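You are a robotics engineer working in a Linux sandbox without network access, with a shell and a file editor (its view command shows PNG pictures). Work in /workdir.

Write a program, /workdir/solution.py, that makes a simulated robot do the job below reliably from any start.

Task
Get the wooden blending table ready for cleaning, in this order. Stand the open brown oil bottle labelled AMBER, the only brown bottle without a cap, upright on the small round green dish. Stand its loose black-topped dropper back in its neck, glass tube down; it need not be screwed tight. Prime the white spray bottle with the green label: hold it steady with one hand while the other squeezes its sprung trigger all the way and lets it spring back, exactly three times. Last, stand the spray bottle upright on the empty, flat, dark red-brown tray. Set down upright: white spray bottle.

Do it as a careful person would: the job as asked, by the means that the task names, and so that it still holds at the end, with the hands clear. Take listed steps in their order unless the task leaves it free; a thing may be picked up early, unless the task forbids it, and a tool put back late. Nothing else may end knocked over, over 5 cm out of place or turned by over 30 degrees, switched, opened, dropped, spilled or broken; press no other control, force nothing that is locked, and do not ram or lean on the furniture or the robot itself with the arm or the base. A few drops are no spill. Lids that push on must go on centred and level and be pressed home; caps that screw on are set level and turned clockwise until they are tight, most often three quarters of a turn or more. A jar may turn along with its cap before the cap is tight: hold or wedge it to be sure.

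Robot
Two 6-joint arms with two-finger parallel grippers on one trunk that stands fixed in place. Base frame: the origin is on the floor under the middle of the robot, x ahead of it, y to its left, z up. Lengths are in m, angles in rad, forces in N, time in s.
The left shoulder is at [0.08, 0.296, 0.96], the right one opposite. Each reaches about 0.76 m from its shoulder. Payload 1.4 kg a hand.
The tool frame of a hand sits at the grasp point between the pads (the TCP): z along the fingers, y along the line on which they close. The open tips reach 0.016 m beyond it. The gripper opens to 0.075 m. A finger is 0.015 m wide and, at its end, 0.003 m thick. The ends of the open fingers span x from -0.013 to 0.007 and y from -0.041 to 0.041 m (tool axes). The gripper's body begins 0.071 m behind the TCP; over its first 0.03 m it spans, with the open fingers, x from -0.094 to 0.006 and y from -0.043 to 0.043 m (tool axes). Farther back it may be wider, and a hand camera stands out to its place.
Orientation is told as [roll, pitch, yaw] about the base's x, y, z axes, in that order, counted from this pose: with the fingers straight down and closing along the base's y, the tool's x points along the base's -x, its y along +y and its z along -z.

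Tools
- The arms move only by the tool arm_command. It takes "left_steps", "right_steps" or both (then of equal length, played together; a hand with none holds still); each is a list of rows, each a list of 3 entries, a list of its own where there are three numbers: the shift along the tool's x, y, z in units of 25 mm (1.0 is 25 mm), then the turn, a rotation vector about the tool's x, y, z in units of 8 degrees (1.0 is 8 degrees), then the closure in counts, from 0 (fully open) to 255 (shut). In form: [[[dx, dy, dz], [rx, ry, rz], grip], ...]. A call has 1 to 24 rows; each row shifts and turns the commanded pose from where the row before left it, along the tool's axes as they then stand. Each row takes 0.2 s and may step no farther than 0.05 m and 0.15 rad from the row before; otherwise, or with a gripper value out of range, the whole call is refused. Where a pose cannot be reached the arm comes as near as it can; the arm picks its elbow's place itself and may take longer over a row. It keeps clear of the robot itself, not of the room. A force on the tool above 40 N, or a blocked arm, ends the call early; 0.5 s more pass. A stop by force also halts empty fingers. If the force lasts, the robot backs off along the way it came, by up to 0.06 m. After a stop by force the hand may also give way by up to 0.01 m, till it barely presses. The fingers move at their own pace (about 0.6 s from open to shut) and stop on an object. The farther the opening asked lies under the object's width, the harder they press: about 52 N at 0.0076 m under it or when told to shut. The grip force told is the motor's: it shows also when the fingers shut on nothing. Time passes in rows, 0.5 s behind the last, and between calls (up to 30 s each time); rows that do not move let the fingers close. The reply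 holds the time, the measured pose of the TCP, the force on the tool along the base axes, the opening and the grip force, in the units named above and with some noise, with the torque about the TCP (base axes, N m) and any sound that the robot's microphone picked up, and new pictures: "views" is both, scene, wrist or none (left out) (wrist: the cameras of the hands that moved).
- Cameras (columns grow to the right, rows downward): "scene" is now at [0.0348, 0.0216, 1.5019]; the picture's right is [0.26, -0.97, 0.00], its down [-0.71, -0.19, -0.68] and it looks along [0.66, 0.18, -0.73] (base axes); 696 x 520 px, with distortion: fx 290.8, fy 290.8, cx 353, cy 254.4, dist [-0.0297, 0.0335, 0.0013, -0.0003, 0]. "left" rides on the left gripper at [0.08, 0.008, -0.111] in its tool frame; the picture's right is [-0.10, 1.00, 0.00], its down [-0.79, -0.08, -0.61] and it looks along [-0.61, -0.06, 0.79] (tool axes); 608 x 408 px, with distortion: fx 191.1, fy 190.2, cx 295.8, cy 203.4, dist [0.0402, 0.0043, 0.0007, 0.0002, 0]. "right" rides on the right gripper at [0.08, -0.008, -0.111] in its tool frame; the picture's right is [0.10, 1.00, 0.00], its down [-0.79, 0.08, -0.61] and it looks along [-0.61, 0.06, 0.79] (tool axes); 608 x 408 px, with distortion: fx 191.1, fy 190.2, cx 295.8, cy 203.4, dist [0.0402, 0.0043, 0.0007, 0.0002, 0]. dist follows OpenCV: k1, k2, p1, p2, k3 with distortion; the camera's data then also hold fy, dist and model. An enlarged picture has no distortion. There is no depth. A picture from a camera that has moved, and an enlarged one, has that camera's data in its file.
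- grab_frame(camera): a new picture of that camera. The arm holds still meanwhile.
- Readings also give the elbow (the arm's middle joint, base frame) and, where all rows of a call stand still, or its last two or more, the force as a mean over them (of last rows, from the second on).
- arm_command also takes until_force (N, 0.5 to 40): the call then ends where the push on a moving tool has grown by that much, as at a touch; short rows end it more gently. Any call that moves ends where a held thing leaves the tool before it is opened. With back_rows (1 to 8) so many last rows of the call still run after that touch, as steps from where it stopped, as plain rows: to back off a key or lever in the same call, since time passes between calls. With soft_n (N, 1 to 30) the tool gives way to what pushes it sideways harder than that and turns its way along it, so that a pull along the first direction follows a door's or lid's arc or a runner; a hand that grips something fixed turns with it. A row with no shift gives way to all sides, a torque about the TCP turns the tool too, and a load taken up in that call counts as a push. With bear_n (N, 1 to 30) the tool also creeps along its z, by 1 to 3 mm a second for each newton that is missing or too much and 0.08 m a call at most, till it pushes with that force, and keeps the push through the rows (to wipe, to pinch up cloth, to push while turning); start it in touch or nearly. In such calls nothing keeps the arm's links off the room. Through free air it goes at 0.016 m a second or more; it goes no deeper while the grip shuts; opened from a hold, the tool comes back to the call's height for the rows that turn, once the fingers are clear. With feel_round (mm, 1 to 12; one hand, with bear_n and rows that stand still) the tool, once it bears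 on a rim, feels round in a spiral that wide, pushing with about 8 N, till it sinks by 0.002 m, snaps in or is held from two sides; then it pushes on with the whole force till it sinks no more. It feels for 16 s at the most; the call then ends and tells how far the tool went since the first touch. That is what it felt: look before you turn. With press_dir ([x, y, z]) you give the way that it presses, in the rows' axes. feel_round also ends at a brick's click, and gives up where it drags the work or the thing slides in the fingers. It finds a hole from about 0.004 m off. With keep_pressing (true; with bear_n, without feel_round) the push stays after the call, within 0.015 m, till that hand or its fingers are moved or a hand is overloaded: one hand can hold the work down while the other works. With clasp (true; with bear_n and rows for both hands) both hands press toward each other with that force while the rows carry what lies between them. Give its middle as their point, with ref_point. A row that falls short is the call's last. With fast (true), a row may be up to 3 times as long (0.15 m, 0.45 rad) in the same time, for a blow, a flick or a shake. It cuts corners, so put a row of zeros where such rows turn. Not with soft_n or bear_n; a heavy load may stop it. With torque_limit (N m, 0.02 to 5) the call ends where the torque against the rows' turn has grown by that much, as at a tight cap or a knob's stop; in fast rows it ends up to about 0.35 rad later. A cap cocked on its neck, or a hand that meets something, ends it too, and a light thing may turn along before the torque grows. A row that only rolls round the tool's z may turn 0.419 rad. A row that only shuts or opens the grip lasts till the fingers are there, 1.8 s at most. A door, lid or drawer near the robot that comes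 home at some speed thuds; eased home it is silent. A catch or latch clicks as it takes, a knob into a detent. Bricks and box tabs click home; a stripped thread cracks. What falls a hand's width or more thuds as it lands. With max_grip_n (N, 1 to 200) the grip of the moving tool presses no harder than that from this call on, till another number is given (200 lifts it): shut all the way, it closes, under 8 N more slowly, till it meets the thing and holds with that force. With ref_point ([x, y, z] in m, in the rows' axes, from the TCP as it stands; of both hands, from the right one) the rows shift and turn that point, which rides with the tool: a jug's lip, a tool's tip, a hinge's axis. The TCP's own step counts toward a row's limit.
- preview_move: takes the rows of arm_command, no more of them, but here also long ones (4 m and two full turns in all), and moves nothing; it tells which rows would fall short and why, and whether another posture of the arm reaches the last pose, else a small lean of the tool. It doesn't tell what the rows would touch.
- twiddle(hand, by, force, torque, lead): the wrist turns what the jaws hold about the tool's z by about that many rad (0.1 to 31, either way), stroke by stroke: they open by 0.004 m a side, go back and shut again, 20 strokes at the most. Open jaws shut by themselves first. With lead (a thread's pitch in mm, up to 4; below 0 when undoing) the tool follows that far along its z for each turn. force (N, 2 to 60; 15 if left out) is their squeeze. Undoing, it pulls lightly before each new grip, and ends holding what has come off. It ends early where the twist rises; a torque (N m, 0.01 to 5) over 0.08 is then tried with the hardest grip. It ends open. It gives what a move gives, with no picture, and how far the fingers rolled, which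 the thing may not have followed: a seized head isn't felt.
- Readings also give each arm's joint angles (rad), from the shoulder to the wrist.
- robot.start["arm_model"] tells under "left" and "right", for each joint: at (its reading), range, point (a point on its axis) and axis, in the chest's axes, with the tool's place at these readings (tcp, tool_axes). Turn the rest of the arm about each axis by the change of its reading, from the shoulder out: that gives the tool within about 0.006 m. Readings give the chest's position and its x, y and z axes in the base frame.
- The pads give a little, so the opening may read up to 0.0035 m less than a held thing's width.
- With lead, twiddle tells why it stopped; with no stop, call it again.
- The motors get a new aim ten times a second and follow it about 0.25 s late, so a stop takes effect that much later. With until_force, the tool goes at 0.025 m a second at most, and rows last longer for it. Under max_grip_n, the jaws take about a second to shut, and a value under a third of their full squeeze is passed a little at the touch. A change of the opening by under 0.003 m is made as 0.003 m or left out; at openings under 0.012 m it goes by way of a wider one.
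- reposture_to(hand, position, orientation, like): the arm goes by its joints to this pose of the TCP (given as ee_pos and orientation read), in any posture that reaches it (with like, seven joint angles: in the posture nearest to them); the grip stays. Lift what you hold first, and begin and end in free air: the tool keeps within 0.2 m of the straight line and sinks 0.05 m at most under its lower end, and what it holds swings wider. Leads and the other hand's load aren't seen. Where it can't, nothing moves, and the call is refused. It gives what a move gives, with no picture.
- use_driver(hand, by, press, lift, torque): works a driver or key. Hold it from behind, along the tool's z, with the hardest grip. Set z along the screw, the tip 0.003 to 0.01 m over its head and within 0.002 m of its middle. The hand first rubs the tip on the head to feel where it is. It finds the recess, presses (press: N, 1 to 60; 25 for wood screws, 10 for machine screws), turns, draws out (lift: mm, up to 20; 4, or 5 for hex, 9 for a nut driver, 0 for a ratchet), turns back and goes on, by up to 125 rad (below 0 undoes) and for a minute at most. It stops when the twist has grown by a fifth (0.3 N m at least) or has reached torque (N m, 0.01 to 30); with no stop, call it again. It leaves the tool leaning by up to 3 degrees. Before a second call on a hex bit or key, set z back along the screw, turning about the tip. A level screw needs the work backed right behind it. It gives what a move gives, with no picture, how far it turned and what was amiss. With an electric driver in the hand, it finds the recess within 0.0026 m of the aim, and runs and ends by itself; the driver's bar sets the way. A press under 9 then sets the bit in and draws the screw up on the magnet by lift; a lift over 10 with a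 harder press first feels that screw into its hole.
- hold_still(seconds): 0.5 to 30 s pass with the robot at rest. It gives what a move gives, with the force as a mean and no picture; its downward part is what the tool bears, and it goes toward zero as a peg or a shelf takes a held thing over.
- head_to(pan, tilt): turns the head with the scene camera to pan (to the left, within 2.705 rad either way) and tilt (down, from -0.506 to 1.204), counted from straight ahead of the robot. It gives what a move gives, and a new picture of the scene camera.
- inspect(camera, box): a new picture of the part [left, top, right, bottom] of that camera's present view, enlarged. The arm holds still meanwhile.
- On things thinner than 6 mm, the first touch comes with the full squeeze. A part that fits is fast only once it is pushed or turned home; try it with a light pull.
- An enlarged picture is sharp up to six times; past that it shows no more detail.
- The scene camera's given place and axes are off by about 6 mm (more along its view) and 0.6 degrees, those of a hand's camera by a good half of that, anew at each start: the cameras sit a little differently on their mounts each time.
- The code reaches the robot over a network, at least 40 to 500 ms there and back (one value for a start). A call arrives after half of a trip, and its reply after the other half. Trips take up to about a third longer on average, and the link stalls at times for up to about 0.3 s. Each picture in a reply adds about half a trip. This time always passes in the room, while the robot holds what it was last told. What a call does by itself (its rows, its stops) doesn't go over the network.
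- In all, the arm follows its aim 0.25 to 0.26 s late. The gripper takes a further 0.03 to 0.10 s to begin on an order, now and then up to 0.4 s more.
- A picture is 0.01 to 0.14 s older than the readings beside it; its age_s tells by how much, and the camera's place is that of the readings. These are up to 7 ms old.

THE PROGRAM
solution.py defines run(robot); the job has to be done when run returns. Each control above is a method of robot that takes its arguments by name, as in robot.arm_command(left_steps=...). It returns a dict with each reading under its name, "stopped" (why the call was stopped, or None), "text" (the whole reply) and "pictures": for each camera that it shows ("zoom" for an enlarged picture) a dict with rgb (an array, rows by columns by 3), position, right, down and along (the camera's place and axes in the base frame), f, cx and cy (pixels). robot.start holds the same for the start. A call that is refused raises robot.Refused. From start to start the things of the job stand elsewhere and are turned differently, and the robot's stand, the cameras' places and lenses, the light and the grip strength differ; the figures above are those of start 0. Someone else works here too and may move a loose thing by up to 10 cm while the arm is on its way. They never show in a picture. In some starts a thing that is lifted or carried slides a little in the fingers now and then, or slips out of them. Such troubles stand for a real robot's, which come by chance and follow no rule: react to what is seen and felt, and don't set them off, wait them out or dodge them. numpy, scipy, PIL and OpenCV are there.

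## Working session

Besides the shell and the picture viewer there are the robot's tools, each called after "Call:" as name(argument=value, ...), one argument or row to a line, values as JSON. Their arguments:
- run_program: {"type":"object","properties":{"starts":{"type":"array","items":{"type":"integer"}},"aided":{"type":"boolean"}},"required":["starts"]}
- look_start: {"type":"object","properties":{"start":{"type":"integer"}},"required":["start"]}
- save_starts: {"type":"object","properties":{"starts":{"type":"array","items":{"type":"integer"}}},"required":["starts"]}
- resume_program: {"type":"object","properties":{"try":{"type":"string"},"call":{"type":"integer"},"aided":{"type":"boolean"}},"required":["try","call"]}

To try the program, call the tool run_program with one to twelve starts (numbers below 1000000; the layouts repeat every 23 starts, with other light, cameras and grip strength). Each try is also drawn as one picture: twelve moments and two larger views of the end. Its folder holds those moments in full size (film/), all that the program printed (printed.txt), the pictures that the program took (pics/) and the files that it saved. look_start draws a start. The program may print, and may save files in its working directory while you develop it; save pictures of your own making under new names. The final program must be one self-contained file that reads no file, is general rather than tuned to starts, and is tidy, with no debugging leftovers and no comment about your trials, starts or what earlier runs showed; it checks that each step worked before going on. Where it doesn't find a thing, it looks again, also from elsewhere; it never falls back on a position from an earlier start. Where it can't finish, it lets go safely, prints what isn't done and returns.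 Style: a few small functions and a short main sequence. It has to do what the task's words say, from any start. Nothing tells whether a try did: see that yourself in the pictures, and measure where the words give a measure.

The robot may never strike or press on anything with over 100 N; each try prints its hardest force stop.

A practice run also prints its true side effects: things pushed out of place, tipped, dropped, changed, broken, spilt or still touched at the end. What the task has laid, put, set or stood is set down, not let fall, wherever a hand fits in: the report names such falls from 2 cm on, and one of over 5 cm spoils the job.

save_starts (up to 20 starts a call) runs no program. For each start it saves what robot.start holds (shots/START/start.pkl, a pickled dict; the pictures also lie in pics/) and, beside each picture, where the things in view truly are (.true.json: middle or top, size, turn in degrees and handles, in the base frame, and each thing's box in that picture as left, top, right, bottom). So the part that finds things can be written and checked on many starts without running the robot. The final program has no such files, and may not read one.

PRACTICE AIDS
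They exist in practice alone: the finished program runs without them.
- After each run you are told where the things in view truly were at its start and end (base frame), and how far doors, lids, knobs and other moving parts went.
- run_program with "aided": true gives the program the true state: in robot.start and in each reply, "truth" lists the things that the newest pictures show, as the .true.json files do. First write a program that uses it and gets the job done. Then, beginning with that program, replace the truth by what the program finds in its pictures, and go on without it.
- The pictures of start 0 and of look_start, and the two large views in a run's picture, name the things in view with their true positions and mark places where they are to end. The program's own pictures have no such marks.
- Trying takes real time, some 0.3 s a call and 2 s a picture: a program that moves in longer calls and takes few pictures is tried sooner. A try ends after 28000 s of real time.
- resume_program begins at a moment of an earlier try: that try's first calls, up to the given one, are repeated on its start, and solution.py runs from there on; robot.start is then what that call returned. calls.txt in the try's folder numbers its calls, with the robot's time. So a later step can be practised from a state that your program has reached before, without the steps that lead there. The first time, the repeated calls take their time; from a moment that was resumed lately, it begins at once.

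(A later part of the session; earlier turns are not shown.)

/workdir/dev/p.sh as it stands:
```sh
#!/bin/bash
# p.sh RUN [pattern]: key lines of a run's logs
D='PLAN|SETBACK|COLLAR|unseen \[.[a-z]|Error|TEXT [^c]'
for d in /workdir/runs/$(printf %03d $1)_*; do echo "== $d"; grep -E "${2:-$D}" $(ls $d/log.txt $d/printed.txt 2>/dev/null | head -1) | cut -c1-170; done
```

Call:
run_program(
  starts=[23,24,27,29,36,48],
  aided=true,
)

```text
start 23: the program ran to its end; ended at 315 s after 357 calls; force stops 0; side effects: none; picture: runs/026_start23/film.png
truly, at the start (base frame, m): dropper bottle middle [0.741, 0.193, 0.977], turned -72.0 degrees; card dish middle [0.442, 0.272, 0.935], turned -78.0 degrees; dropper cap middle [0.57, 0.4, 0.985], turned -90.0 degrees; trigger bottle of glass cleaner middle [0.501, 0.116, 1.065], turned -165.0 degrees; card tray middle [0.483, -0.057, 0.936], turned 99.0 degrees; dropper bottle middle [0.712, 0.357, 0.977], turned -43.0 degrees
truly, at the end (base frame, m): dropper bottle middle [0.448, 0.269, 0.981], turned -68.0 degrees; card dish middle [0.442, 0.272, 0.935], turned -78.0 degrees; dropper cap middle [0.448, 0.269, 1.01], turned -169.0 degrees; trigger bottle of glass cleaner middle [0.481, -0.058, 1.071], turned -85.0 degrees; spray bottle trigger middle [0.478, -0.021, 1.161], turned to -0.0 degrees (shut 0.0, open 20.0); card tray middle [0.483, -0.057, 0.936], turned 99.0 degrees
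truly, parts that move: spray bottle trigger turns from 0 (shut) to 20 (open) degrees: -0 at the start, -0 to 20 on the way, -0 at the end
the spray bottle is not in the middle of the tray
Done.

start 24: the program ran to its end; ended at 390 s after 362 calls; force stops 0; side effects: none; picture: runs/026_start24/film.png
truly, at the start (base frame, m): dropper bottle middle [0.639, 0.292, 0.977], turned 92.0 degrees; card dish middle [0.507, 0.285, 0.935], turned 94.0 degrees; dropper cap middle [0.57, 0.4, 0.985], turned -90.0 degrees; trigger bottle of glass cleaner middle [0.588, 0.124, 1.065], turned -8.0 degrees; spray bottle trigger middle [0.551, 0.13, 1.155], turned to -0.0 degrees (shut 0.0, open 20.0); card tray middle [0.56, -0.098, 0.936], turned 35.0 degrees; dropper bottle middle [0.712, 0.357, 0.977], turned -43.0 degrees; dropper cap middle [0.712, 0.357, 1.004], turned -43.0 degrees; dropper bottle middle [0.718, 0.406, 0.977], turned -133.0 degrees
truly, at the end (base frame, m): dropper bottle middle [0.504, 0.286, 0.981], turned 82.0 degrees; card dish middle [0.507, 0.285, 0.935], turned 94.0 degrees; dropper cap middle [0.505, 0.286, 1.01], turned -89.0 degrees; trigger bottle of glass cleaner middle [0.552, -0.1, 1.071], turned 35.0 degrees; spray bottle trigger middle [0.522, -0.121, 1.161], turned to -0.0 degrees (shut 0.0, open 20.0); card tray middle [0.56, -0.098, 0.936], turned 35.0 degrees
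truly, parts that move: spray bottle trigger turns from 0 (shut) to 20 (open) degrees: -0 at the start, -0 to 20 on the way, -0 at the end
Done.

start 27: the program ran to its end; ended at 296 s after 333 calls; force stops 0; side effects: none; picture: runs/026_start27/film.png
truly, at the start (base frame, m): dropper bottle middle [0.683, 0.208, 0.977], turned -175.0 degrees; card dish middle [0.451, 0.244, 0.935], turned 49.0 degrees; dropper cap middle [0.57, 0.45, 0.985], turned -90.0 degrees; trigger bottle of glass cleaner middle [0.583, 0.142, 1.065], turned 7.0 degrees; spray bottle trigger middle [0.546, 0.137, 1.155], turned to -0.0 degrees (shut 0.0, open 20.0); card tray middle [0.521, -0.023, 0.936], turned -65.0 degrees; dropper bottle middle [0.712, 0.407, 0.977], turned -43.0 degrees; dropper cap middle [0.712, 0.407, 1.004], turned -43.0 degrees; dropper bottle middle [0.718, 0.456, 0.977], turned -133.0 degrees
truly, at the end (base frame, m): dropper bottle middle [0.457, 0.242, 0.981], turned 165.0 degrees; card dish middle [0.451, 0.244, 0.935], turned 49.0 degrees; dropper cap middle [0.457, 0.242, 1.01], turned -130.0 degrees; trigger bottle of glass cleaner middle [0.516, -0.018, 1.071], turned -60.0 degrees; spray bottle trigger middle [0.497, 0.013, 1.161], turned to -0.0 degrees (shut 0.0, open 20.0); card tray middle [0.521, -0.023, 0.936], turned -65.0 degrees
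truly, parts that move: spray bottle trigger turns from 0 (shut) to 20 (open) degrees: -0 at the start, -0 to 20 on the way, -0 at the end
Done.

start 29: the program ran to its end; ended at 248 s after 269 calls; force stops 0; side effects: none; picture: runs/026_start29/film.png
truly, at the start (base frame, m): dropper bottle middle [0.618, 0.122, 0.977], turned 52.0 degrees; card dish middle [0.511, 0.182, 0.935], turned 8.0 degrees; dropper cap middle [0.57, 0.3, 0.985], turned -90.0 degrees; trigger bottle of glass cleaner middle [0.464, 0.016, 1.065], turned 35.0 degrees; spray bottle trigger middle [0.434, -0.005, 1.155], turned to -0.0 degrees (shut 0.0, open 20.0); card tray middle [0.544, -0.254, 0.936], turned -139.0 degrees; dropper bottle middle [0.712, 0.257, 0.977], turned -43.0 degrees; dropper bottle middle [0.718, 0.306, 0.977], turned -133.0 degrees; dropper bottle middle [0.718, 0.359, 0.977], turned 72.0 degrees; dropper bottle middle [0.677, 0.501, 0.977], turned -126.0 degrees; dropper cap middle [0.712, 0.257, 1.004], turned -43.0 degrees; dropper cap middle [0.718, 0.306, 1.004], turned -133.0 degrees; dropper cap middle [0.718, 0.359, 1.004], turned 72.0 degrees; dropper cap middle [0.677, 0.501, 1.004], turned -126.0 degrees; blotter stand middle [0.74, -0.25, 0.95], turned -90.0 degrees
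truly, at the end (base frame, m): dropper bottle middle [0.507, 0.172, 0.981], turned 89.0 degrees; card dish middle [0.511, 0.182, 0.935], turned 8.0 degrees; dropper cap middle [0.507, 0.172, 1.01], turned -109.0 degrees; trigger bottle of glass cleaner middle [0.54, -0.252, 1.071], turned 43.0 degrees; spray bottle trigger middle [0.513, -0.277, 1.161], turned to -0.0 degrees (shut 0.0, open 20.0); card tray middle [0.544, -0.254, 0.936], turned -139.0 degrees
truly, parts that move: spray bottle trigger turns from 0 (shut) to 20 (open) degrees: -0 at the start, -0 to 20 on the way, -0 at the end; balance power switch turns from -10 (shut) to 10 (open) degrees: -10 at the start, -10 to -10 on the way, -10 at the end
Done.

start 36: the program ran to its end; ended at 288 s after 316 calls; force stops 0; side effects: none; picture: runs/026_start36/film.png
truly, at the start (base frame, m): dropper bottle middle [0.641, 0.285, 0.977], turned -26.0 degrees; card dish middle [0.481, 0.383, 0.935], turned -32.0 degrees; trigger bottle of glass cleaner middle [0.33, 0.244, 1.065], turned 44.0 degrees; spray bottle trigger middle [0.304, 0.219, 1.155], turned to -0.0 degrees (shut 0.0, open 20.0); card tray middle [0.505, 0.034, 0.936], turned 112.0 degrees; dropper cap middle [0.612, 0.457, 1.004], turned -43.0 degrees; dropper bottle middle [0.612, 0.457, 0.977], turned -43.0 degrees; dropper cap middle [0.618, 0.506, 1.004], turned -133.0 degrees; dropper bottle middle [0.618, 0.506, 0.977], turned -133.0 degrees; dropper cap middle [0.618, 0.559, 1.004], turned 72.0 degrees; dropper bottle middle [0.618, 0.559, 0.977], turned 72.0 degrees; dropper bottle middle [0.716, 0.4, 0.994], turned 146.0 degrees; dropper bottle middle [0.716, 0.349, 0.994], turned -145.0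 degrees; dropper cap middle [0.577, 0.701, 1.004], turned -126.0 degrees; dropper bottle middle [0.713, 0.457, 0.994], turned 170.0 degrees; dropper bottle middle [0.577, 0.701, 0.977], turned -126.0 degrees
truly, at the end (base frame, m): dropper bottle middle [0.483, 0.385, 0.981], turned -35.0 degrees; card dish middle [0.481, 0.383, 0.935], turned -32.0 degrees; dropper cap middle [0.483, 0.385, 1.01], turned -110.0 degrees; trigger bottle of glass cleaner middle [0.51, 0.036, 1.071], turned 107.0 degrees; spray bottle trigger middle [0.52, 0.001, 1.161], turned to -0.0 degrees (shut 0.0, open 20.0); card tray middle [0.505, 0.034, 0.936], turned 112.0 degrees; dropper cap middle [0.612, 0.457, 1.004], turned -43.0 degrees; dropper cap middle [0.618, 0.506, 1.004], turned -133.0 degrees; dropper bottle middle [0.612, 0.457, 0.977], turned -43.0 degrees; dropper cap middle [0.618, 0.559, 1.004], turned 72.0 degrees; dropper bottle middle [0.618, 0.506, 0.977], turned -133.0 degrees
truly, parts that move: spray bottle trigger turns from 0 (shut) to 20 (open) degrees: -0 at the start, -0 to 20 on the way, -0 at the end
Done.

start 48: the program ran to its end; ended at 376 s after 343 calls; force stops 0; side effects: none; picture: runs/026_start48/film.png
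truly, at the start (base frame, m): dropper bottle middle [0.593, 0.134, 0.977], turned 99.0 degrees; card dish middle [0.44, 0.108, 0.935], turned 85.0 degrees; dropper cap middle [0.57, 0.3, 0.985], turned -90.0 degrees; trigger bottle of glass cleaner middle [0.465, 0.011, 1.065], turned -11.0 degrees; spray bottle trigger middle [0.429, 0.018, 1.155], turned to -0.0 degrees (shut 0.0, open 20.0); card tray middle [0.621, -0.106, 0.936], turned 91.0 degrees; dropper bottle middle [0.712, 0.257, 0.977], turned -43.0 degrees; dropper bottle middle [0.718, 0.306, 0.977], turned -133.0 degrees; dropper bottle middle [0.718, 0.359, 0.977], turned 72.0 degrees; dropper bottle middle [0.677, 0.501, 0.977], turned -126.0 degrees; dropper cap middle [0.712, 0.257, 1.004], turned -43.0 degrees; dropper cap middle [0.718, 0.306, 1.004], turned -133.0 degrees; dropper cap middle [0.718, 0.359, 1.004], turned 72.0 degrees; blotter stand middle [0.74, -0.25, 0.95], turned -90.0 degrees; dropper cap middle [0.677, 0.501, 1.004], turned -126.0 degrees
truly, at the end (base frame, m): dropper bottle middle [0.441, 0.109, 0.981], turned 39.0 degrees; card dish middle [0.44, 0.108, 0.935], turned 85.0 degrees; dropper cap middle [0.441, 0.109, 1.01], turned -174.0 degrees; trigger bottle of glass cleaner middle [0.616, -0.108, 1.071], turned -92.0 degrees; spray bottle trigger middle [0.618, -0.071, 1.161], turned to -0.0 degrees (shut 0.0, open 20.0); card tray middle [0.621, -0.106, 0.936], turned 91.0 degrees
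truly, parts that move: spray bottle trigger turns from 0 (shut) to 20 (open) degrees: -0 at the start, -0 to 20 on the way, -0 at the end
the left hand has lost its hold
Done.
```

```bash
cd /workdir; dev/p.sh 26 'PLAN|SETBACK|COLLAR|unseen \[.[a-z]|Error|TEXT [^c]|GAUGE|lowered|TIP.* 7[14]$'
```

```text
== /workdir/runs/026_start23
#12 t9 SURVEY unseen ['bottle'] gone ['bottle'] edge 0.38 clutter 16
#16 t9 GAUGE [ 8.6  0.4 -8.9]
#26 t13 SURVEY unseen ['bottle'] gone ['bottle'] edge 0.385 clutter 16
#26 t13 PLAN spray -> None right z0.065 p20 h15->15 [0.498 0.117] [ 0.455 -0.21 ]
#76 t64 lowered to [4.9 1.7 0. ]
#86 t74 PLAN bottle -> dish left z0.056 p20 h-0->-0 [0.743 0.194] [0.443 0.272]
#129 t111 lowered to [ 4.8 -0.1  0. ]
#139 t121 PLAN dropper -> bottle left z0.076 p35 h10->-10 [0.569 0.4  ] [0.451 0.272]
#182 t155   TIP [-0.9 -0.3  1.1] 74
#183 t156   TIP [0.1 0.2 0.6] 71
#197 t167 COLLAR True true [ 0.  0. 29.] 0 0
#260 t230 PLAN spray -> tray right z0.187 p0 h-15->64 [ 0.466 -0.214] [ 0.483 -0.055]
#315 t280 lowered to [-7.5  1.8  0. ]
#317 t280 SETBACK the spray bottle is not in the middle of the tray
#346 t304 lowered to [-1.7  0.8 -0. ]
== /workdir/runs/026_start24
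#13 t9 GAUGE [ 8.6  0.4 -8.8]
#19 t15 PLAN bottle -> dish left z0.056 p35 h10->-0 [0.639 0.296] [0.506 0.289]
#61 t57 lowered to [-1.8  0.1  0. ]
#70 t65 PLAN dropper -> bottle left z0.076 p30 h350->350 [0.568 0.404] [0.504 0.288]
#113 t109   TIP [0.2 0.3 0.8] 74
#114 t110   TIP [ 0.1 -0.7  0.6] 71
#126 t120 COLLAR True true [ 1.  0. 29.] 0 0
#135 t129 PLAN spray -> None left z0.065 p20 h351->330 [0.592 0.13 ] [0.455 0.12 ]
#185 t187 lowered to [-1.9  1.9  0. ]
#253 t265 PLAN spray -> None left z0.065 p20 h332->360 [0.45  0.121] [0.545 0.09 ]
#293 t312 lowered to [-2.5  1.1  0. ]
#303 t323 PLAN spray -> tray right z0.065 p20 h1->35 [0.546 0.093] [ 0.56  -0.091]
#351 t378 lowered to [-3.6 -1.   0. ]
== /workdir/runs/026_start27
#12 t9 SURVEY unseen ['bottle'] gone ['bottle'] edge 0.39 clutter 18
#16 t9 GAUGE [ 7.3  0.4 -7.5]
#26 t13 SURVEY unseen ['bottle'] gone ['bottle'] edge 0.39 clutter 19
#26 t13 PLAN spray -> None left z0.065 p20 h6->300 [0.588 0.15 ] [ 0.46 -0.18]
#84 t67 lowered to [-2.5  0.1 -0. ]
#93 t78 PLAN bottle -> dish left z0.056 p30 h10->-10 [0.685 0.213] [0.454 0.249]
#136 t111 lowered to [ 6.2 -0.5  0. ]
#146 t121 PLAN dropper -> bottle left z0.076 p35 h20->-20 [0.571 0.45 ] [0.461 0.247]
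#193 t159   TIP [0.  0.5 0.6] 74
#194 t160   TIP [0.4 0.3 1.5] 71
#204 t167 COLLAR True true [ 0.  0. 29.] 0 0
#265 t230 PLAN spray -> tray left z0.065 p20 h303->300 [ 0.463 -0.177] [ 0.523 -0.012]
#321 t284 lowered to [-3.7  1.3  0. ]
== /workdir/runs/026_start29
#13 t9 GAUGE [ 6.3  0.3 -6.5]
#19 t14 PLAN bottle -> dish left z0.056 p35 h330->350 [0.622 0.124] [0.514 0.183]
#58 t48 lowered to [-0.4 -0.1  0. ]
#67 t56 PLAN dropper -> bottle left z0.076 p35 h-0->-30 [0.572 0.298] [0.515 0.181]
#114 t96   TIP [-0.2 -0.1  1.2] 74
#115 t97   TIP [ 0.5 -0.4 -0.4] 71
#129 t108 COLLAR False true [ 0.  0. 38.] 17 0
#147 t124 COLLAR True true [ 1.  2. 30.] 3 3
#207 t188 PLAN spray -> tray right z0.065 p20 h34->41 [0.472 0.019] [ 0.549 -0.246]
#258 t237 lowered to [-1.7  2.8  0. ]
== /workdir/runs/026_start36
#13 t8 GAUGE [ 8.3  0.4 -8.6]
#20 t12 PLAN spray -> None right z0.065 p20 h44->30 [0.331 0.246] [ 0.355 -0.12 ]
#74 t67 lowered to [-1.7  1.5  0. ]
#84 t78 PLAN bottle -> dish left z0.056 p35 h20->10 [0.64  0.286] [0.48  0.382]
#123 t111 lowered to [2.9 0.5 0. ]
#132 t118 PLAN dropper -> bottle left z0.076 p45 h10->-10 [0.466 0.496] [0.48  0.383]
#175 t153   TIP [ 1.4  1.  -3. ] 74
#176 t154   TIP [-0.5  0.7  2.9] 71
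#187 t162 COLLAR True true [ 0.  0. 29.] 0 0
#250 t225 PLAN spray -> tray left z0.187 p0 h-77->7 [ 0.355 -0.119] [0.503 0.037]
#304 t277 lowered to [0.9 1.4 0. ]
== /workdir/runs/026_start48
#13 t9 GAUGE [ 2.   0.1 -2. ]
#19 t16 PLAN bottle -> dish left z0.056 p35 h340->280 [0.585 0.13 ] [0.435 0.104]
#37 t42 TEXT None stopped in row 3 (left hand): the held thing left the tool; the commanded pose is now the measured one
#37 t42 SETBACK the left hand has lost its hold
#46 t51 PLAN bottle -> dish left z0.056 p35 h340->280 [0.584 0.125] [0.434 0.104]
#101 t107 lowered to [ 1.3 -3.4  0. ]
#110 t117 PLAN dropper -> bottle left z0.076 p35 h10->-70 [0.564 0.294] [0.439 0.104]
#175 t181   TIP [-0.5 -0.5 -0.3] 74
#176 t182   TIP [ 0.  -0.2  0.7] 71
#188 t193 COLLAR False true [ 0. -1. 37.] 16 0
#201 t205 COLLAR True true [ 0.  0. 29.] 0 0
#268 t290 PLAN spray -> tray right z0.187 p0 h80->2 [0.465 0.014] [ 0.611 -0.105]
#332 t363 lowered to [-2.8 -3.4  0. ]
```

Call:
run_program(
  starts=[31,32,33,34,35,37,38,39,40,41,42,43],
  aided=true,
)

```text
start 31: the program ran to its end; ended at 405 s after 370 calls; force stops 0; side effects: none; picture: runs/027_start31/film.png
truly, at the start (base frame, m): dropper bottle middle [0.694, -0.048, 0.977], turned -124.0 degrees; card dish middle [0.503, 0.049, 0.935], turned 104.0 degrees; dropper cap middle [0.57, 0.2, 0.985], turned -90.0 degrees; trigger bottle of glass cleaner middle [0.482, -0.095, 1.065], turned 168.0 degrees; card tray middle [0.497, -0.347, 0.936], turned 113.0 degrees; dropper bottle middle [0.677, 0.401, 0.977], turned -126.0 degrees; dropper cap middle [0.677, 0.401, 1.004], turned -126.0 degrees; dropper bottle middle [0.681, 0.455, 0.977], turned 167.0 degrees; dropper bottle middle [0.718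, 0.259, 0.977], turned 72.0 degrees; dropper cap middle [0.681, 0.455, 1.004], turned 167.0 degrees; dropper bottle middle [0.718, 0.206, 0.977], turned -133.0 degrees; dropper cap middle [0.718, 0.259, 1.004], turned 72.0 degrees; dropper bottle middle [0.712, 0.157, 0.977], turned -43.0 degrees; dropper cap middle [0.718, 0.206, 1.004], turned -133.0 degrees
truly, at the end (base frame, m): dropper bottle middle [0.501, 0.047, 0.981], turned -105.0 degrees; card dish middle [0.503, 0.049, 0.935], turned 104.0 degrees; dropper cap middle [0.501, 0.047, 1.01], turned -145.0 degrees; trigger bottle of glass cleaner middle [0.497, -0.351, 1.071], turned 113.0 degrees; spray bottle trigger middle [0.512, -0.385, 1.161], turned to -0.0 degrees (shut 0.0, open 20.0); card tray middle [0.497, -0.347, 0.936], turned 113.0 degrees
truly, parts that move: spray bottle trigger turns from 0 (shut) to 20 (open) degrees: -0 at the start, -0 to 20 on the way, -0 at the end
Done.

start 32: the program ran to its end; ended at 384 s after 320 calls; force stops 0; side effects: none; picture: runs/027_start32/film.png
truly, at the start (base frame, m): dropper bottle middle [0.673, 0.177, 0.977], turned -136.0 degrees; card dish middle [0.418, 0.333, 0.935], turned -137.0 degrees; trigger bottle of glass cleaner middle [0.466, 0.123, 1.065], turned 32.0 degrees; spray bottle trigger middle [0.435, 0.103, 1.155], turned to -0.0 degrees (shut 0.0, open 20.0); card tray middle [0.554, -0.151, 0.936], turned -171.0 degrees; dropper cap middle [0.662, 0.357, 1.004], turned -43.0 degrees; dropper bottle middle [0.662, 0.357, 0.977], turned -43.0 degrees; dropper cap middle [0.668, 0.406, 1.004], turned -133.0 degrees; dropper bottle middle [0.668, 0.406, 0.977], turned -133.0 degrees; dropper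 cap middle [0.668, 0.459, 1.004], turned 72.0 degrees; dropper bottle middle [0.668, 0.459, 0.977], turned 72.0 degrees; dropper cap middle [0.627, 0.601, 1.004], turned -126.0 degrees; dropper bottle middle [0.627, 0.601, 0.977], turned -126.0 degrees
truly, at the end (base frame, m): dropper bottle middle [0.425, 0.334, 0.981], turned -126.0 degrees; card dish middle [0.418, 0.333, 0.935], turned -137.0 degrees; dropper cap middle [0.425, 0.334, 1.01], turned -100.0 degrees; trigger bottle of glass cleaner middle [0.549, -0.151, 1.071], turned 8.0 degrees; spray bottle trigger middle [0.513, -0.156, 1.161], turned to -0.0 degrees (shut 0.0, open 20.0); card tray middle [0.554, -0.151, 0.936], turned -171.0 degrees
truly, parts that move: spray bottle trigger turns from 0 (shut) to 20 (open) degrees: -0 at the start, -0 to 20 on the way, -0 at the end; balance power switch turns from -10 (shut) to 10 (open) degrees: -10 at the start, -10 to -10 on the way, -10 at the end
Done.

start 33: the program ran to its end; ended at 261 s after 255 calls; force stops 0; side effects: none; picture: runs/027_start33/film.png
truly, at the start (base frame, m): dropper bottle middle [0.636, 0.187, 0.977], turned -33.0 degrees; card dish middle [0.431, 0.185, 0.935], turned -167.0 degrees; dropper cap middle [0.57, 0.3, 0.985], turned -90.0 degrees; trigger bottle of glass cleaner middle [0.433, 0.012, 1.065], turned 35.0 degrees; spray bottle trigger middle [0.403, -0.009, 1.155], turned to -0.0 degrees (shut 0.0, open 20.0); card tray middle [0.609, -0.127, 0.936], turned 57.0 degrees; dropper bottle middle [0.712, 0.257, 0.977], turned -43.0 degrees; dropper bottle middle [0.718, 0.306, 0.977], turned -133.0 degrees; dropper bottle middle [0.718, 0.359, 0.977], turned 72.0 degrees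; dropper bottle middle [0.677, 0.501, 0.977], turned -126.0 degrees; dropper cap middle [0.712, 0.257, 1.004], turned -43.0 degrees; dropper cap middle [0.718, 0.306, 1.004], turned -133.0 degrees; dropper cap middle [0.718, 0.359, 1.004], turned 72.0 degrees; dropper cap middle [0.677, 0.501, 1.004], turned -126.0 degrees; blotter stand middle [0.74, -0.25, 0.95], turned -90.0 degrees
truly, at the end (base frame, m): dropper bottle middle [0.433, 0.187, 0.981], turned -54.0 degrees; card dish middle [0.431, 0.185, 0.935], turned -167.0 degrees; dropper cap middle [0.433, 0.187, 1.01], turned -96.0 degrees; trigger bottle of glass cleaner middle [0.609, -0.127, 1.071], turned 58.0 degrees; spray bottle trigger middle [0.59, -0.158, 1.161], turned to -0.0 degrees (shut 0.0, open 20.0); card tray middle [0.609, -0.127, 0.936], turned 57.0 degrees
truly, parts that move: spray bottle trigger turns from 0 (shut) to 20 (open) degrees: -0 at the start, -0 to 20 on the way, -0 at the end
Done.

start 34: the program ran to its end; ended at 317 s after 325 calls; force stops 0; side effects: none; picture: runs/027_start34/film.png
truly, at the start (base frame, m): dropper bottle middle [0.644, 0.179, 0.977], turned -80.0 degrees; card dish middle [0.455, 0.234, 0.935], turned -131.0 degrees; dropper cap middle [0.57, 0.3, 0.985], turned -90.0 degrees; trigger bottle of glass cleaner middle [0.562, 0.023, 1.065], turned 103.0 degrees; spray bottle trigger middle [0.57, -0.013, 1.155], turned to -0.0 degrees (shut 0.0, open 20.0); card tray middle [0.473, -0.235, 0.936], turned 3.0 degrees; dropper bottle middle [0.712, 0.257, 0.977], turned -43.0 degrees; dropper bottle middle [0.718, 0.306, 0.977], turned -133.0 degrees; dropper bottle middle [0.718, 0.359, 0.977], turned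 72.0 degrees; dropper bottle middle [0.677, 0.501, 0.977], turned -126.0 degrees; dropper cap middle [0.712, 0.257, 1.004], turned -43.0 degrees; dropper cap middle [0.718, 0.306, 1.004], turned -133.0 degrees; dropper cap middle [0.718, 0.359, 1.004], turned 72.0 degrees; dropper cap middle [0.677, 0.501, 1.004], turned -126.0 degrees
truly, at the end (base frame, m): dropper bottle middle [0.462, 0.234, 0.981], turned -90.0 degrees; card dish middle [0.455, 0.234, 0.935], turned -131.0 degrees; dropper cap middle [0.462, 0.234, 1.01], turned -111.0 degrees; trigger bottle of glass cleaner middle [0.466, -0.234, 1.071], turned 3.0 degrees; spray bottle trigger middle [0.429, -0.236, 1.161], turned to -0.0 degrees (shut 0.0, open 20.0); card tray middle [0.473, -0.235, 0.936], turned 3.0 degrees
truly, parts that move: spray bottle trigger turns from 0 (shut) to 20 (open) degrees: -0 at the start, -0 to 20 on the way, -0 at the end
Done.

start 35: the program ran to its end; ended at 239 s after 263 calls; force stops 0; side effects: none; picture: runs/027_start35/film.png
truly, at the start (base frame, m): dropper bottle middle [0.707, 0.025, 0.977], turned 87.0 degrees; card dish middle [0.426, 0.075, 0.935], turned 79.0 degrees; dropper cap middle [0.57, 0.2, 0.985], turned -90.0 degrees; trigger bottle of glass cleaner middle [0.483, -0.069, 1.065], turned -105.0 degrees; spray bottle trigger middle [0.492, -0.033, 1.155], turned to -0.0 degrees (shut 0.0, open 20.0); card tray middle [0.529, -0.234, 0.936], turned -84.0 degrees; dropper bottle middle [0.677, 0.401, 0.977], turned -126.0 degrees; dropper cap middle [0.677, 0.401, 1.004], turned -126.0 degrees; dropper bottle middle [0.681, 0.455, 0.977], turned 167.0 degrees; dropper bottle middle [0.718, 0.259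, 0.977], turned 72.0 degrees; dropper cap middle [0.681, 0.455, 1.004], turned 167.0 degrees; dropper bottle middle [0.718, 0.206, 0.977], turned -133.0 degrees; dropper cap middle [0.718, 0.259, 1.004], turned 72.0 degrees; dropper bottle middle [0.712, 0.157, 0.977], turned -43.0 degrees; dropper cap middle [0.718, 0.206, 1.004], turned -133.0 degrees; blotter stand middle [0.74, -0.35, 0.95], turned -90.0 degrees
truly, at the end (base frame, m): dropper bottle middle [0.428, 0.073, 0.981], turned 77.0 degrees; card dish middle [0.426, 0.075, 0.935], turned 79.0 degrees; dropper cap middle [0.428, 0.073, 1.01], turned -140.0 degrees; trigger bottle of glass cleaner middle [0.528, -0.234, 1.071], turned -85.0 degrees; spray bottle trigger middle [0.525, -0.197, 1.161], turned to -0.0 degrees (shut 0.0, open 20.0); card tray middle [0.529, -0.234, 0.936], turned -84.0 degrees
truly, parts that move: spray bottle trigger turns from 0 (shut) to 20 (open) degrees: -0 at the start, -0 to 20 on the way, -0 at the end
Done.

start 37: the program ran to its end; ended at 315 s after 337 calls; force stops 0; side effects: none; picture: runs/027_start37/film.png
truly, at the start (base frame, m): dropper bottle middle [0.679, 0.155, 0.977], turned 9.0 degrees; card dish middle [0.5, 0.196, 0.935], turned -73.0 degrees; dropper cap middle [0.57, 0.3, 0.985], turned -90.0 degrees; trigger bottle of glass cleaner middle [0.522, 0.052, 1.065], turned -63.0 degrees; spray bottle trigger middle [0.505, 0.085, 1.155], turned to -0.0 degrees (shut 0.0, open 20.0); card tray middle [0.468, -0.155, 0.936], turned -30.0 degrees; dropper bottle middle [0.712, 0.257, 0.977], turned -43.0 degrees; dropper bottle middle [0.718, 0.306, 0.977], turned -133.0 degrees; dropper bottle middle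 [0.718, 0.359, 0.977], turned 72.0 degrees; dropper cap middle [0.712, 0.257, 1.004], turned -43.0 degrees; dropper bottle middle [0.677, 0.501, 0.977], turned -126.0 degrees; dropper cap middle [0.718, 0.306, 1.004], turned -133.0 degrees; dropper cap middle [0.718, 0.359, 1.004], turned 72.0 degrees; blotter stand middle [0.74, -0.25, 0.95], turned -90.0 degrees; dropper cap middle [0.677, 0.501, 1.004], turned -126.0 degrees
truly, at the end (base frame, m): dropper bottle middle [0.497, 0.197, 0.981], turned 10.0 degrees; card dish middle [0.5, 0.196, 0.935], turned -73.0 degrees; dropper cap middle [0.497, 0.197, 1.01], turned -74.0 degrees; trigger bottle of glass cleaner middle [0.464, -0.155, 1.071], turned -29.0 degrees; spray bottle trigger middle [0.432, -0.138, 1.161], turned to -0.0 degrees (shut 0.0, open 20.0); card tray middle [0.468, -0.155, 0.936], turned -30.0 degrees
truly, parts that move: spray bottle trigger turns from 0 (shut) to 20 (open) degrees: -0 at the start, -0 to 20 on the way, -0 at the end
Done.

start 38: the program ran to its end; ended at 322 s after 304 calls; force stops 0; side effects: none; picture: runs/027_start38/film.png
truly, at the start (base frame, m): dropper bottle middle [0.607, 0.165, 0.977], turned 3.0 degrees; card dish middle [0.428, 0.142, 0.935], turned -5.0 degrees; dropper cap middle [0.57, 0.3, 0.985], turned -90.0 degrees; trigger bottle of glass cleaner middle [0.467, 0.032, 1.065], turned -170.0 degrees; card tray middle [0.534, -0.218, 0.936], turned -158.0 degrees; dropper bottle middle [0.712, 0.257, 0.977], turned -43.0 degrees; dropper bottle middle [0.718, 0.306, 0.977], turned -133.0 degrees; dropper cap middle [0.712, 0.257, 1.004], turned -43.0 degrees; dropper bottle middle [0.718, 0.359, 0.977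], turned 72.0 degrees; blotter stand middle [0.74, -0.25, 0.95], turned -90.0 degrees; dropper cap middle [0.718, 0.306, 1.004], turned -133.0 degrees
truly, at the end (base frame, m): dropper bottle middle [0.434, 0.142, 0.981], turned -15.0 degrees; card dish middle [0.428, 0.142, 0.935], turned -5.0 degrees; dropper cap middle [0.434, 0.142, 1.01], turned -114.0 degrees; trigger bottle of glass cleaner middle [0.531, -0.214, 1.071], turned -158.0 degrees; spray bottle trigger middle [0.565, -0.2, 1.161], turned to -0.0 degrees (shut 0.0, open 20.0); card tray middle [0.534, -0.218, 0.936], turned -158.0 degrees
truly, parts that move: spray bottle trigger turns from 0 (shut) to 20 (open) degrees: -0 at the start, -0 to 20 on the way, -0 at the end
Done.

start 39: the program ran to its end; ended at 382 s after 305 calls; force stops 0; side effects: none; picture: runs/027_start39/film.png
truly, at the start (base frame, m): dropper bottle middle [0.623, 0.106, 0.977], turned 15.0 degrees; card dish middle [0.464, 0.067, 0.935], turned -125.0 degrees; dropper cap middle [0.57, 0.2, 0.985], turned -90.0 degrees; trigger bottle of glass cleaner middle [0.544, -0.059, 1.065], turned -167.0 degrees; card tray middle [0.467, -0.224, 0.936], turned -5.0 degrees; dropper bottle middle [0.677, 0.401, 0.977], turned -126.0 degrees; dropper cap middle [0.677, 0.401, 1.004], turned -126.0 degrees; dropper bottle middle [0.681, 0.455, 0.977], turned 167.0 degrees; dropper bottle middle [0.718, 0.259, 0.977], turned 72.0 degrees; dropper cap middle [0.681, 0.455, 1.004], turned 167.0 degrees; dropper bottle middle [0.718, 0.206, 0.977], turned -133.0 degrees; dropper cap middle [0.718, 0.259, 1.004], turned 72.0 degrees; dropper bottle middle [0.712, 0.157, 0.977], turned -43.0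 degrees; dropper cap middle [0.718, 0.206, 1.004], turned -133.0 degrees
truly, at the end (base frame, m): dropper bottle middle [0.466, 0.067, 0.981], turned -19.0 degrees; card dish middle [0.464, 0.067, 0.935], turned -125.0 degrees; dropper cap middle [0.466, 0.067, 1.01], turned -131.0 degrees; trigger bottle of glass cleaner middle [0.466, -0.225, 1.071], turned 175.0 degrees; spray bottle trigger middle [0.502, -0.228, 1.161], turned to -0.0 degrees (shut 0.0, open 20.0); card tray middle [0.467, -0.224, 0.936], turned -5.0 degrees
truly, parts that move: spray bottle trigger turns from 0 (shut) to 20 (open) degrees: -0 at the start, -0 to 20 on the way, -0 at the end
Done.

start 40: the program ran to its end; ended at 432 s after 456 calls; force stops 0; side effects: none; picture: runs/027_start40/film.png
truly, at the start (base frame, m): dropper bottle middle [0.651, -0.124, 0.977], turned -169.0 degrees; card dish middle [0.434, -0.123, 0.935], turned -30.0 degrees; dropper cap middle [0.57, 0.1, 0.985], turned -90.0 degrees; trigger bottle of glass cleaner middle [0.559, -0.191, 1.065], turned 77.0 degrees; spray bottle trigger middle [0.551, -0.227, 1.155], turned to -0.0 degrees (shut 0.0, open 20.0); card tray middle [0.542, -0.374, 0.936], turned 129.0 degrees; dropper bottle middle [0.677, 0.301, 0.977], turned -126.0 degrees; dropper bottle middle [0.681, 0.355, 0.977], turned 167.0 degrees; dropper cap middle [0.677, 0.301, 1.004], turned -126.0 degrees; dropper cap middle [0.681, 0.355, 1.004], turned 167.0 degrees; dropper bottle middle [0.725, 0.395, 0.977], turned -73.0 degrees; dropper bottle middle [0.718, 0.159, 0.977], turned 72.0 degrees; dropper cap middle [0.725, 0.395, 1.004], turned -73.0 degrees
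truly, at the end (base frame, m): dropper bottle middle [0.436, -0.118, 0.981], turned -156.0 degrees; card dish middle [0.434, -0.123, 0.935], turned -30.0 degrees; dropper cap middle [0.436, -0.118, 1.01], turned -174.0 degrees; trigger bottle of glass cleaner middle [0.546, -0.377, 1.071], turned 129.0 degrees; spray bottle trigger middle [0.569, -0.406, 1.161], turned to -0.0 degrees (shut 0.0, open 20.0); card tray middle [0.542, -0.374, 0.936], turned 129.0 degrees
truly, parts that move: spray bottle trigger turns from 0 (shut) to 20 (open) degrees: -0 at the start, -0 to 20 on the way, -0 at the end
the right hand has lost its hold
the right hand did not get to the spray
Done.

start 41: the program ran to its end; ended at 377 s after 345 calls; force stops 0; side effects: none; picture: runs/027_start41/film.png
truly, at the start (base frame, m): dropper bottle middle [0.662, 0.207, 0.977], turned 51.0 degrees; card dish middle [0.443, 0.225, 0.935], turned 56.0 degrees; dropper cap middle [0.52, 0.35, 0.985], turned -90.0 degrees; trigger bottle of glass cleaner middle [0.502, 0.099, 1.065], turned -169.0 degrees; card tray middle [0.447, -0.078, 0.936], turned -121.0 degrees; dropper cap middle [0.662, 0.307, 1.004], turned -43.0 degrees; dropper bottle middle [0.662, 0.307, 0.977], turned -43.0 degrees; dropper cap middle [0.668, 0.356, 1.004], turned -133.0 degrees; dropper bottle middle [0.668, 0.356, 0.977], turned -133.0 degrees; dropper cap middle [0.668, 0.409, 1.004], turned 72.0 degrees; dropper bottle middle [0.668, 0.409, 0.977], turned 72.0 degrees; dropper cap middle [0.627, 0.551, 1.004], turned -126.0 degrees; dropper bottle middle [0.627, 0.551, 0.977], turned -126.0 degrees; dropper cap middle [0.723, 0.448, 1.004], turned 142.0 degrees;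 dropper bottle middle [0.723, 0.448, 0.977], turned 142.0 degrees; dropper cap middle [0.631, 0.605, 1.004], turned 167.0 degrees
truly, at the end (base frame, m): dropper bottle middle [0.442, 0.226, 0.981], turned 31.0 degrees; card dish middle [0.443, 0.225, 0.935], turned 56.0 degrees; dropper cap middle [0.442, 0.226, 1.01], turned -166.0 degrees; trigger bottle of glass cleaner middle [0.453, -0.076, 1.071], turned -120.0 degrees; spray bottle trigger middle [0.471, -0.044, 1.161], turned to -0.0 degrees (shut 0.0, open 20.0); card tray middle [0.447, -0.078, 0.936], turned -121.0 degrees; dropper cap middle [0.627, 0.551, 1.004], turned -126.0 degrees
truly, parts that move: spray bottle trigger turns from 0 (shut) to 20 (open) degrees: -0 at the start, -0 to 20 on the way, -0 at the end
Done.

start 42: the program ran to its end; ended at 369 s after 290 calls; force stops 0; side effects: none; picture: runs/027_start42/film.png
truly, at the start (base frame, m): dropper bottle middle [0.698, 0.139, 0.977], turned -122.0 degrees; card dish middle [0.584, 0.16, 0.935], turned -59.0 degrees; dropper cap middle [0.57, 0.3, 0.985], turned -90.0 degrees; trigger bottle of glass cleaner middle [0.438, -0.004, 1.065], turned 149.0 degrees; spray bottle trigger middle [0.47, -0.023, 1.155], turned to -0.0 degrees (shut 0.0, open 20.0); card tray middle [0.561, -0.224, 0.936], turned 135.0 degrees; dropper bottle middle [0.712, 0.257, 0.977], turned -43.0 degrees; dropper bottle middle [0.718, 0.306, 0.977], turned -133.0 degrees; dropper bottle middle [0.718, 0.359, 0.977], turned 72.0 degrees; dropper bottle middle [0.677, 0.501, 0.977], turned -126.0 degrees; dropper cap middle [0.712, 0.257, 1.004], turned -43.0 degrees; dropper cap middle [0.718, 0.306, 1.004],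 turned -133.0 degrees; dropper cap middle [0.718, 0.359, 1.004], turned 72.0 degrees; blotter stand middle [0.74, -0.25, 0.95], turned -90.0 degrees; dropper cap middle [0.677, 0.501, 1.004], turned -126.0 degrees
truly, at the end (base frame, m): dropper bottle middle [0.579, 0.153, 0.981], turned -139.0 degrees; card dish middle [0.584, 0.16, 0.935], turned -59.0 degrees; dropper cap middle [0.579, 0.153, 1.01], turned -129.0 degrees; trigger bottle of glass cleaner middle [0.554, -0.223, 1.071], turned 132.0 degrees; spray bottle trigger middle [0.578, -0.25, 1.161], turned to -0.0 degrees (shut 0.0, open 20.0); card tray middle [0.561, -0.224, 0.936], turned 135.0 degrees
truly, parts that move: spray bottle trigger turns from 0 (shut) to 20 (open) degrees: -0 at the start, -0 to 20 on the way, -0 at the end
Done.

start 43: the program ran to its end; ended at 500 s after 535 calls; force stops 0; side effects: oil amber tipped; picture: runs/027_start43/film.png
truly, at the start (base frame, m): dropper bottle middle [0.664, 0.05, 0.977], turned 103.0 degrees; card dish middle [0.496, 0.067, 0.935], turned -121.0 degrees; dropper cap middle [0.52, 0.25, 0.985], turned -90.0 degrees; trigger bottle of glass cleaner middle [0.542, -0.069, 1.065], turned 66.0 degrees; spray bottle trigger middle [0.527, -0.103, 1.155], turned to -0.0 degrees (shut 0.0, open 20.0); card tray middle [0.403, -0.141, 0.936], turned -99.0 degrees; dropper cap middle [0.627, 0.451, 1.004], turned -126.0 degrees; dropper bottle middle [0.627, 0.451, 0.977], turned -126.0 degrees; dropper cap middle [0.668, 0.309, 1.004], turned 72.0 degrees; dropper cap middle [0.668, 0.256, 1.004], turned -133.0 degrees; dropper bottle middle [0.668, 0.309, 0.977], turned 72.0 degrees; dropper cap middle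 [0.662, 0.207, 1.004], turned -43.0 degrees; dropper bottle middle [0.668, 0.256, 0.977], turned -133.0 degrees; dropper bottle middle [0.662, 0.207, 0.977], turned -43.0 degrees; dropper cap middle [0.631, 0.505, 1.004], turned 167.0 degrees; dropper bottle middle [0.631, 0.505, 0.977], turned 167.0 degrees
truly, at the end (base frame, m): dropper bottle middle [0.566, 0.151, 0.952], turned -104.0 degrees; card dish middle [0.496, 0.067, 0.935], turned -121.0 degrees; dropper cap middle [0.52, 0.25, 0.985], turned -90.0 degrees; trigger bottle of glass cleaner middle [0.609, -0.239, 1.065], turned -1.0 degrees; spray bottle trigger middle [0.572, -0.239, 1.155], turned to -0.0 degrees (shut 0.0, open 20.0); card tray middle [0.403, -0.141, 0.936], turned -99.0 degrees; dropper cap middle [0.627, 0.451, 1.004], turned -126.0 degrees; dropper cap middle [0.631, 0.505, 1.004], turned 167.0 degrees; dropper bottle middle [0.627, 0.451, 0.977], turned -126.0 degrees; dropper bottle middle [0.631, 0.505, 0.977], turned 167.0 degrees
truly, parts that move: spray bottle trigger turns from 0 (shut) to 20 (open) degrees: -0 at the start, -0 to -0 on the way, -0 at the end
the left hand has lost its hold
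the bottle is not to be seen
the bottle is not to be seen
the bottle is not to be seen
the bottle is not to be seen
the bottle is not to be seen
the bottle is not to be seen
the bottle is not to be seen
the bottle is not to be seen
the bottle is not to be seen
the bottle is not to be seen
Not done: stand the bottle on the dish; stand the dropper in the neck; prime the spray bottle; stand the spray bottle on the tray
```

```bash
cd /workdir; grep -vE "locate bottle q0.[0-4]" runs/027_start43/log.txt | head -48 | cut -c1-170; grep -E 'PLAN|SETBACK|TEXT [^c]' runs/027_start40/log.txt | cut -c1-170
```

```text
#0 t0 MOUNT left [ 2.3 -1.3  2.3]
#0 t0 MOUNT right [ 4.1  4.  -4. ]
#4 t9   locate spray q0.75 -guess [-1.4 11.  -0.2] -true [-3.5  0.1 -0.2] lean 0.0/0 yaw -117/-114
#5 t9   locate dropper q0.76 -guess [ 5.6  2.8 -0. ] -true [-2.4 -7.2 -0. ] lean 0.0/0
#6 t9   locate bottle q0.88 -guess [-4.   1.8 -0. ] -true [-4.  -4.2 -0.5] lean 0.0/0
#7 t9   locate dish q1.00 -guess [1.7 2.9 0. ] -true [-2.3 -4.1  0. ] lean 0.0/0
#8 t9   locate tray q0.35 -guess [14.7 -4.8  0. ] -true [ 311.7 -175.8    0. ] lean 0.0/0 yaw 92/81
#9 t9   locate tray q0.73 -guess [-13.8  -2.   -0.1] -true [-0.8 -1.  -0.1] lean 0.0/0 yaw 81/81
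#9 t9 SURVEY unseen [] gone [] edge 0.335 clutter 27
#10 t9   fit spray q0.83 -guess [ 5.6 -1.3 -4.4] -true [ 2.2 -1.2 -4.6] lean 0.1/0 yaw -117/-114
#10 t9   fit spray q0.83 -guess [ 5.6 -1.3 -4.4] -true [ 2.2 -1.2 -4.6] lean 0.1/0 yaw -117/-114
#10 t9   fit spray q0.83 -guess [ 5.6 -1.3 -4.4] -true [ 2.2 -1.2 -4.6] lean 0.1/0 yaw -117/-114
#11 t9   fit dropper q0.86 -guess [ 0.9  0.5 -1. ] -true [-1.5 -6.7 -1. ] lean 0.0/0
#11 t9   fit dropper q0.86 -guess [ 0.9  0.5 -1. ] -true [-1.5 -6.7 -1. ] lean 0.0/0
#11 t9   fit dropper q0.86 -guess [ 0.9  0.5 -1. ] -true [-1.5 -6.7 -1. ] lean 0.0/0
#12 t9   fit bottle q0.95 -guess [ 1.3  0.2 -1.1] -true [-2.6 -4.  -1.6] lean 0.0/0
#12 t9   fit bottle q0.95 -guess [ 1.3  0.2 -1.1] -true [-2.6 -4.  -1.6] lean 0.0/0
#12 t9   fit bottle q0.95 -guess [ 1.3  0.2 -1.1] -true [-2.6 -4.  -1.6] lean 0.0/0
#13 t9   fit dish q1.00 -guess [-0.1  0.   0.2] -true [-2.4 -4.1  0.2] lean 0.0/0
#13 t9   fit dish q1.00 -guess [-0.1  0.   0.2] -true [-2.4 -4.1  0.2] lean 0.0/0
#13 t9   fit dish q1.00 -guess [-0.1  0.   0.2] -true [-2.4 -4.1  0.2] lean 0.0/0
#14 t9   fit tray q0.94 -guess [ 2.6 -1.  -4. ] -true [ 1.8 -2.  -4.1] lean 0.0/0 yaw 81/81
#14 t9   fit tray q0.95 -guess [ 2.6 -1.  -4. ] -true [ 1.8 -2.  -4.1] lean 0.0/0 yaw 81/81
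#14 t9   fit tray q0.95 -guess [ 2.6 -1.  -4. ] -true [ 1.8 -2.  -4.1] lean 0.0/0 yaw 81/81
#14 t9 GAUGE [-1.1 -0.1  1.1]
#16 t17   locate spray q0.73 -guess [-0.2 -1.6 -0.2] -true [-3.7 -1.5 -0.4] lean 0.1/0 yaw -117/-114
#17 t17   locate dropper q0.75 -guess [ 0.2 -0.7 -0. ] -true [-2.2 -7.9 -0. ] lean 0.0/0
#18 t17   locate bottle q0.87 -guess [-0.3 -1.4 -0. ] -true [-4.3 -5.6 -0.5] lean 0.0/0
#19 t17   locate dish q1.00 -guess [-0.6 -1.   0. ] -true [-2.8 -5.2  0. ] lean 0.0/0
#20 t17   locate tray q0.75 -guess [-1.1 -1.2 -0.1] -true [-1.9 -2.1 -0.3] lean 0.0/0 yaw 81/81
#20 t17 SURVEY unseen [] gone [] edge 0.335 clutter 27
#20 t17 PLAN bottle -> dish left z0.056 p25 h340->330 [0.66  0.044] [0.493 0.062]
#24 t28   locate bottle q0.84 -guess [ 0.1 -0.3 -0. ] -true [-4.2 -5.9 -0.5] lean 0.0/0
#26 t28   locate bottle q0.70 -guess [1.9 6.2 1.6] -true [-2.4  0.6  1.1] lean 0.0/0
#26 t28 HAND left shift [-1.9 -6.2 -1.6] turn [ 0.1  1.3 -1. ]
#31 t34   locate bottle q0.52 -guess [-0.6 -0.4 -1. ] -true [-4.9 -6.  -1.5] lean 0.0/0
#33 t39 shut left 0.0436 16.8 shift [-1.3 -5.8 -0.6] turn [ 0.1  1.6 -1.1]
#38 t43   fit bottle q0.58 -guess [-0.3  0.3 -0.4] -true [-3.9 -6.7  0.7] lean 0.3/0
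#39 t47 TEXT None stopped in row 5 (left hand): the held thing left the tool; the commanded pose is now the measured one
#39 t47 SETBACK the left hand has lost its hold
#45 t59   locate spray q0.74 -guess [ 2.7 -0.5 -0.2] -true [-1.  -1.9 -0.6] lean 0.1/0 yaw -116/-114
#46 t59   locate dropper q0.79 -guess [2.2 0.4 0. ] -true [-0.1 -7.5  0. ] lean 0.0/0
#49 t59   locate bottle q0.56 -guess [-10.7  -8.1   0. ] -true [ 211.3 -119.1   24.5] lean 0.0/92
#52 t59   locate dish q1.00 -guess [2.2 0.  0. ] -true [-0.7 -5.1  0. ] lean 0.0/0
#53 t59   locate tray q0.81 -guess [ 2.  -0.4 -0.1] -true [ 0.2 -2.5 -0.3] lean 0.0/0 yaw 81/81
#53 t59 SURVEY unseen ['bottle'] gone ['bottle'] edge 0.335 clutter 27
#53 t59 PLAN spray -> None right z0.065 p20 h64->360 [ 0.541 -0.071] [ 0.615 -0.24 ]
#56 t70   locate spray q0.75 -guess [ 0.2 -0.1 -0.2] -true [-0.9 -2.  -0.8] lean 0.1/0 yaw -116/-114
#19 t13 PLAN spray -> None right z0.187 p0 h-13->60 [ 0.559 -0.186] [0.455 0.24 ]
#89 t83 PLAN bottle -> dish right z0.056 p30 h20->30 [ 0.655 -0.122] [ 0.438 -0.12 ]
#110 t104 TEXT None stopped in row 1 (right hand): the held thing left the tool; the commanded pose is now the measured one
#110 t104 SETBACK the right hand has lost its hold
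#119 t112 PLAN bottle -> dish right z0.056 p35 h20->30 [ 0.577 -0.116] [ 0.436 -0.12 ]
#165 t151 PLAN dropper -> bottle left z0.076 p25 h-0->-60 [0.57  0.101] [ 0.44  -0.117]
#303 t274 SETBACK the right hand did not get to the spray
#374 t353 PLAN spray -> tray right z0.187 p0 h45->24 [0.461 0.255] [ 0.544 -0.368]
```

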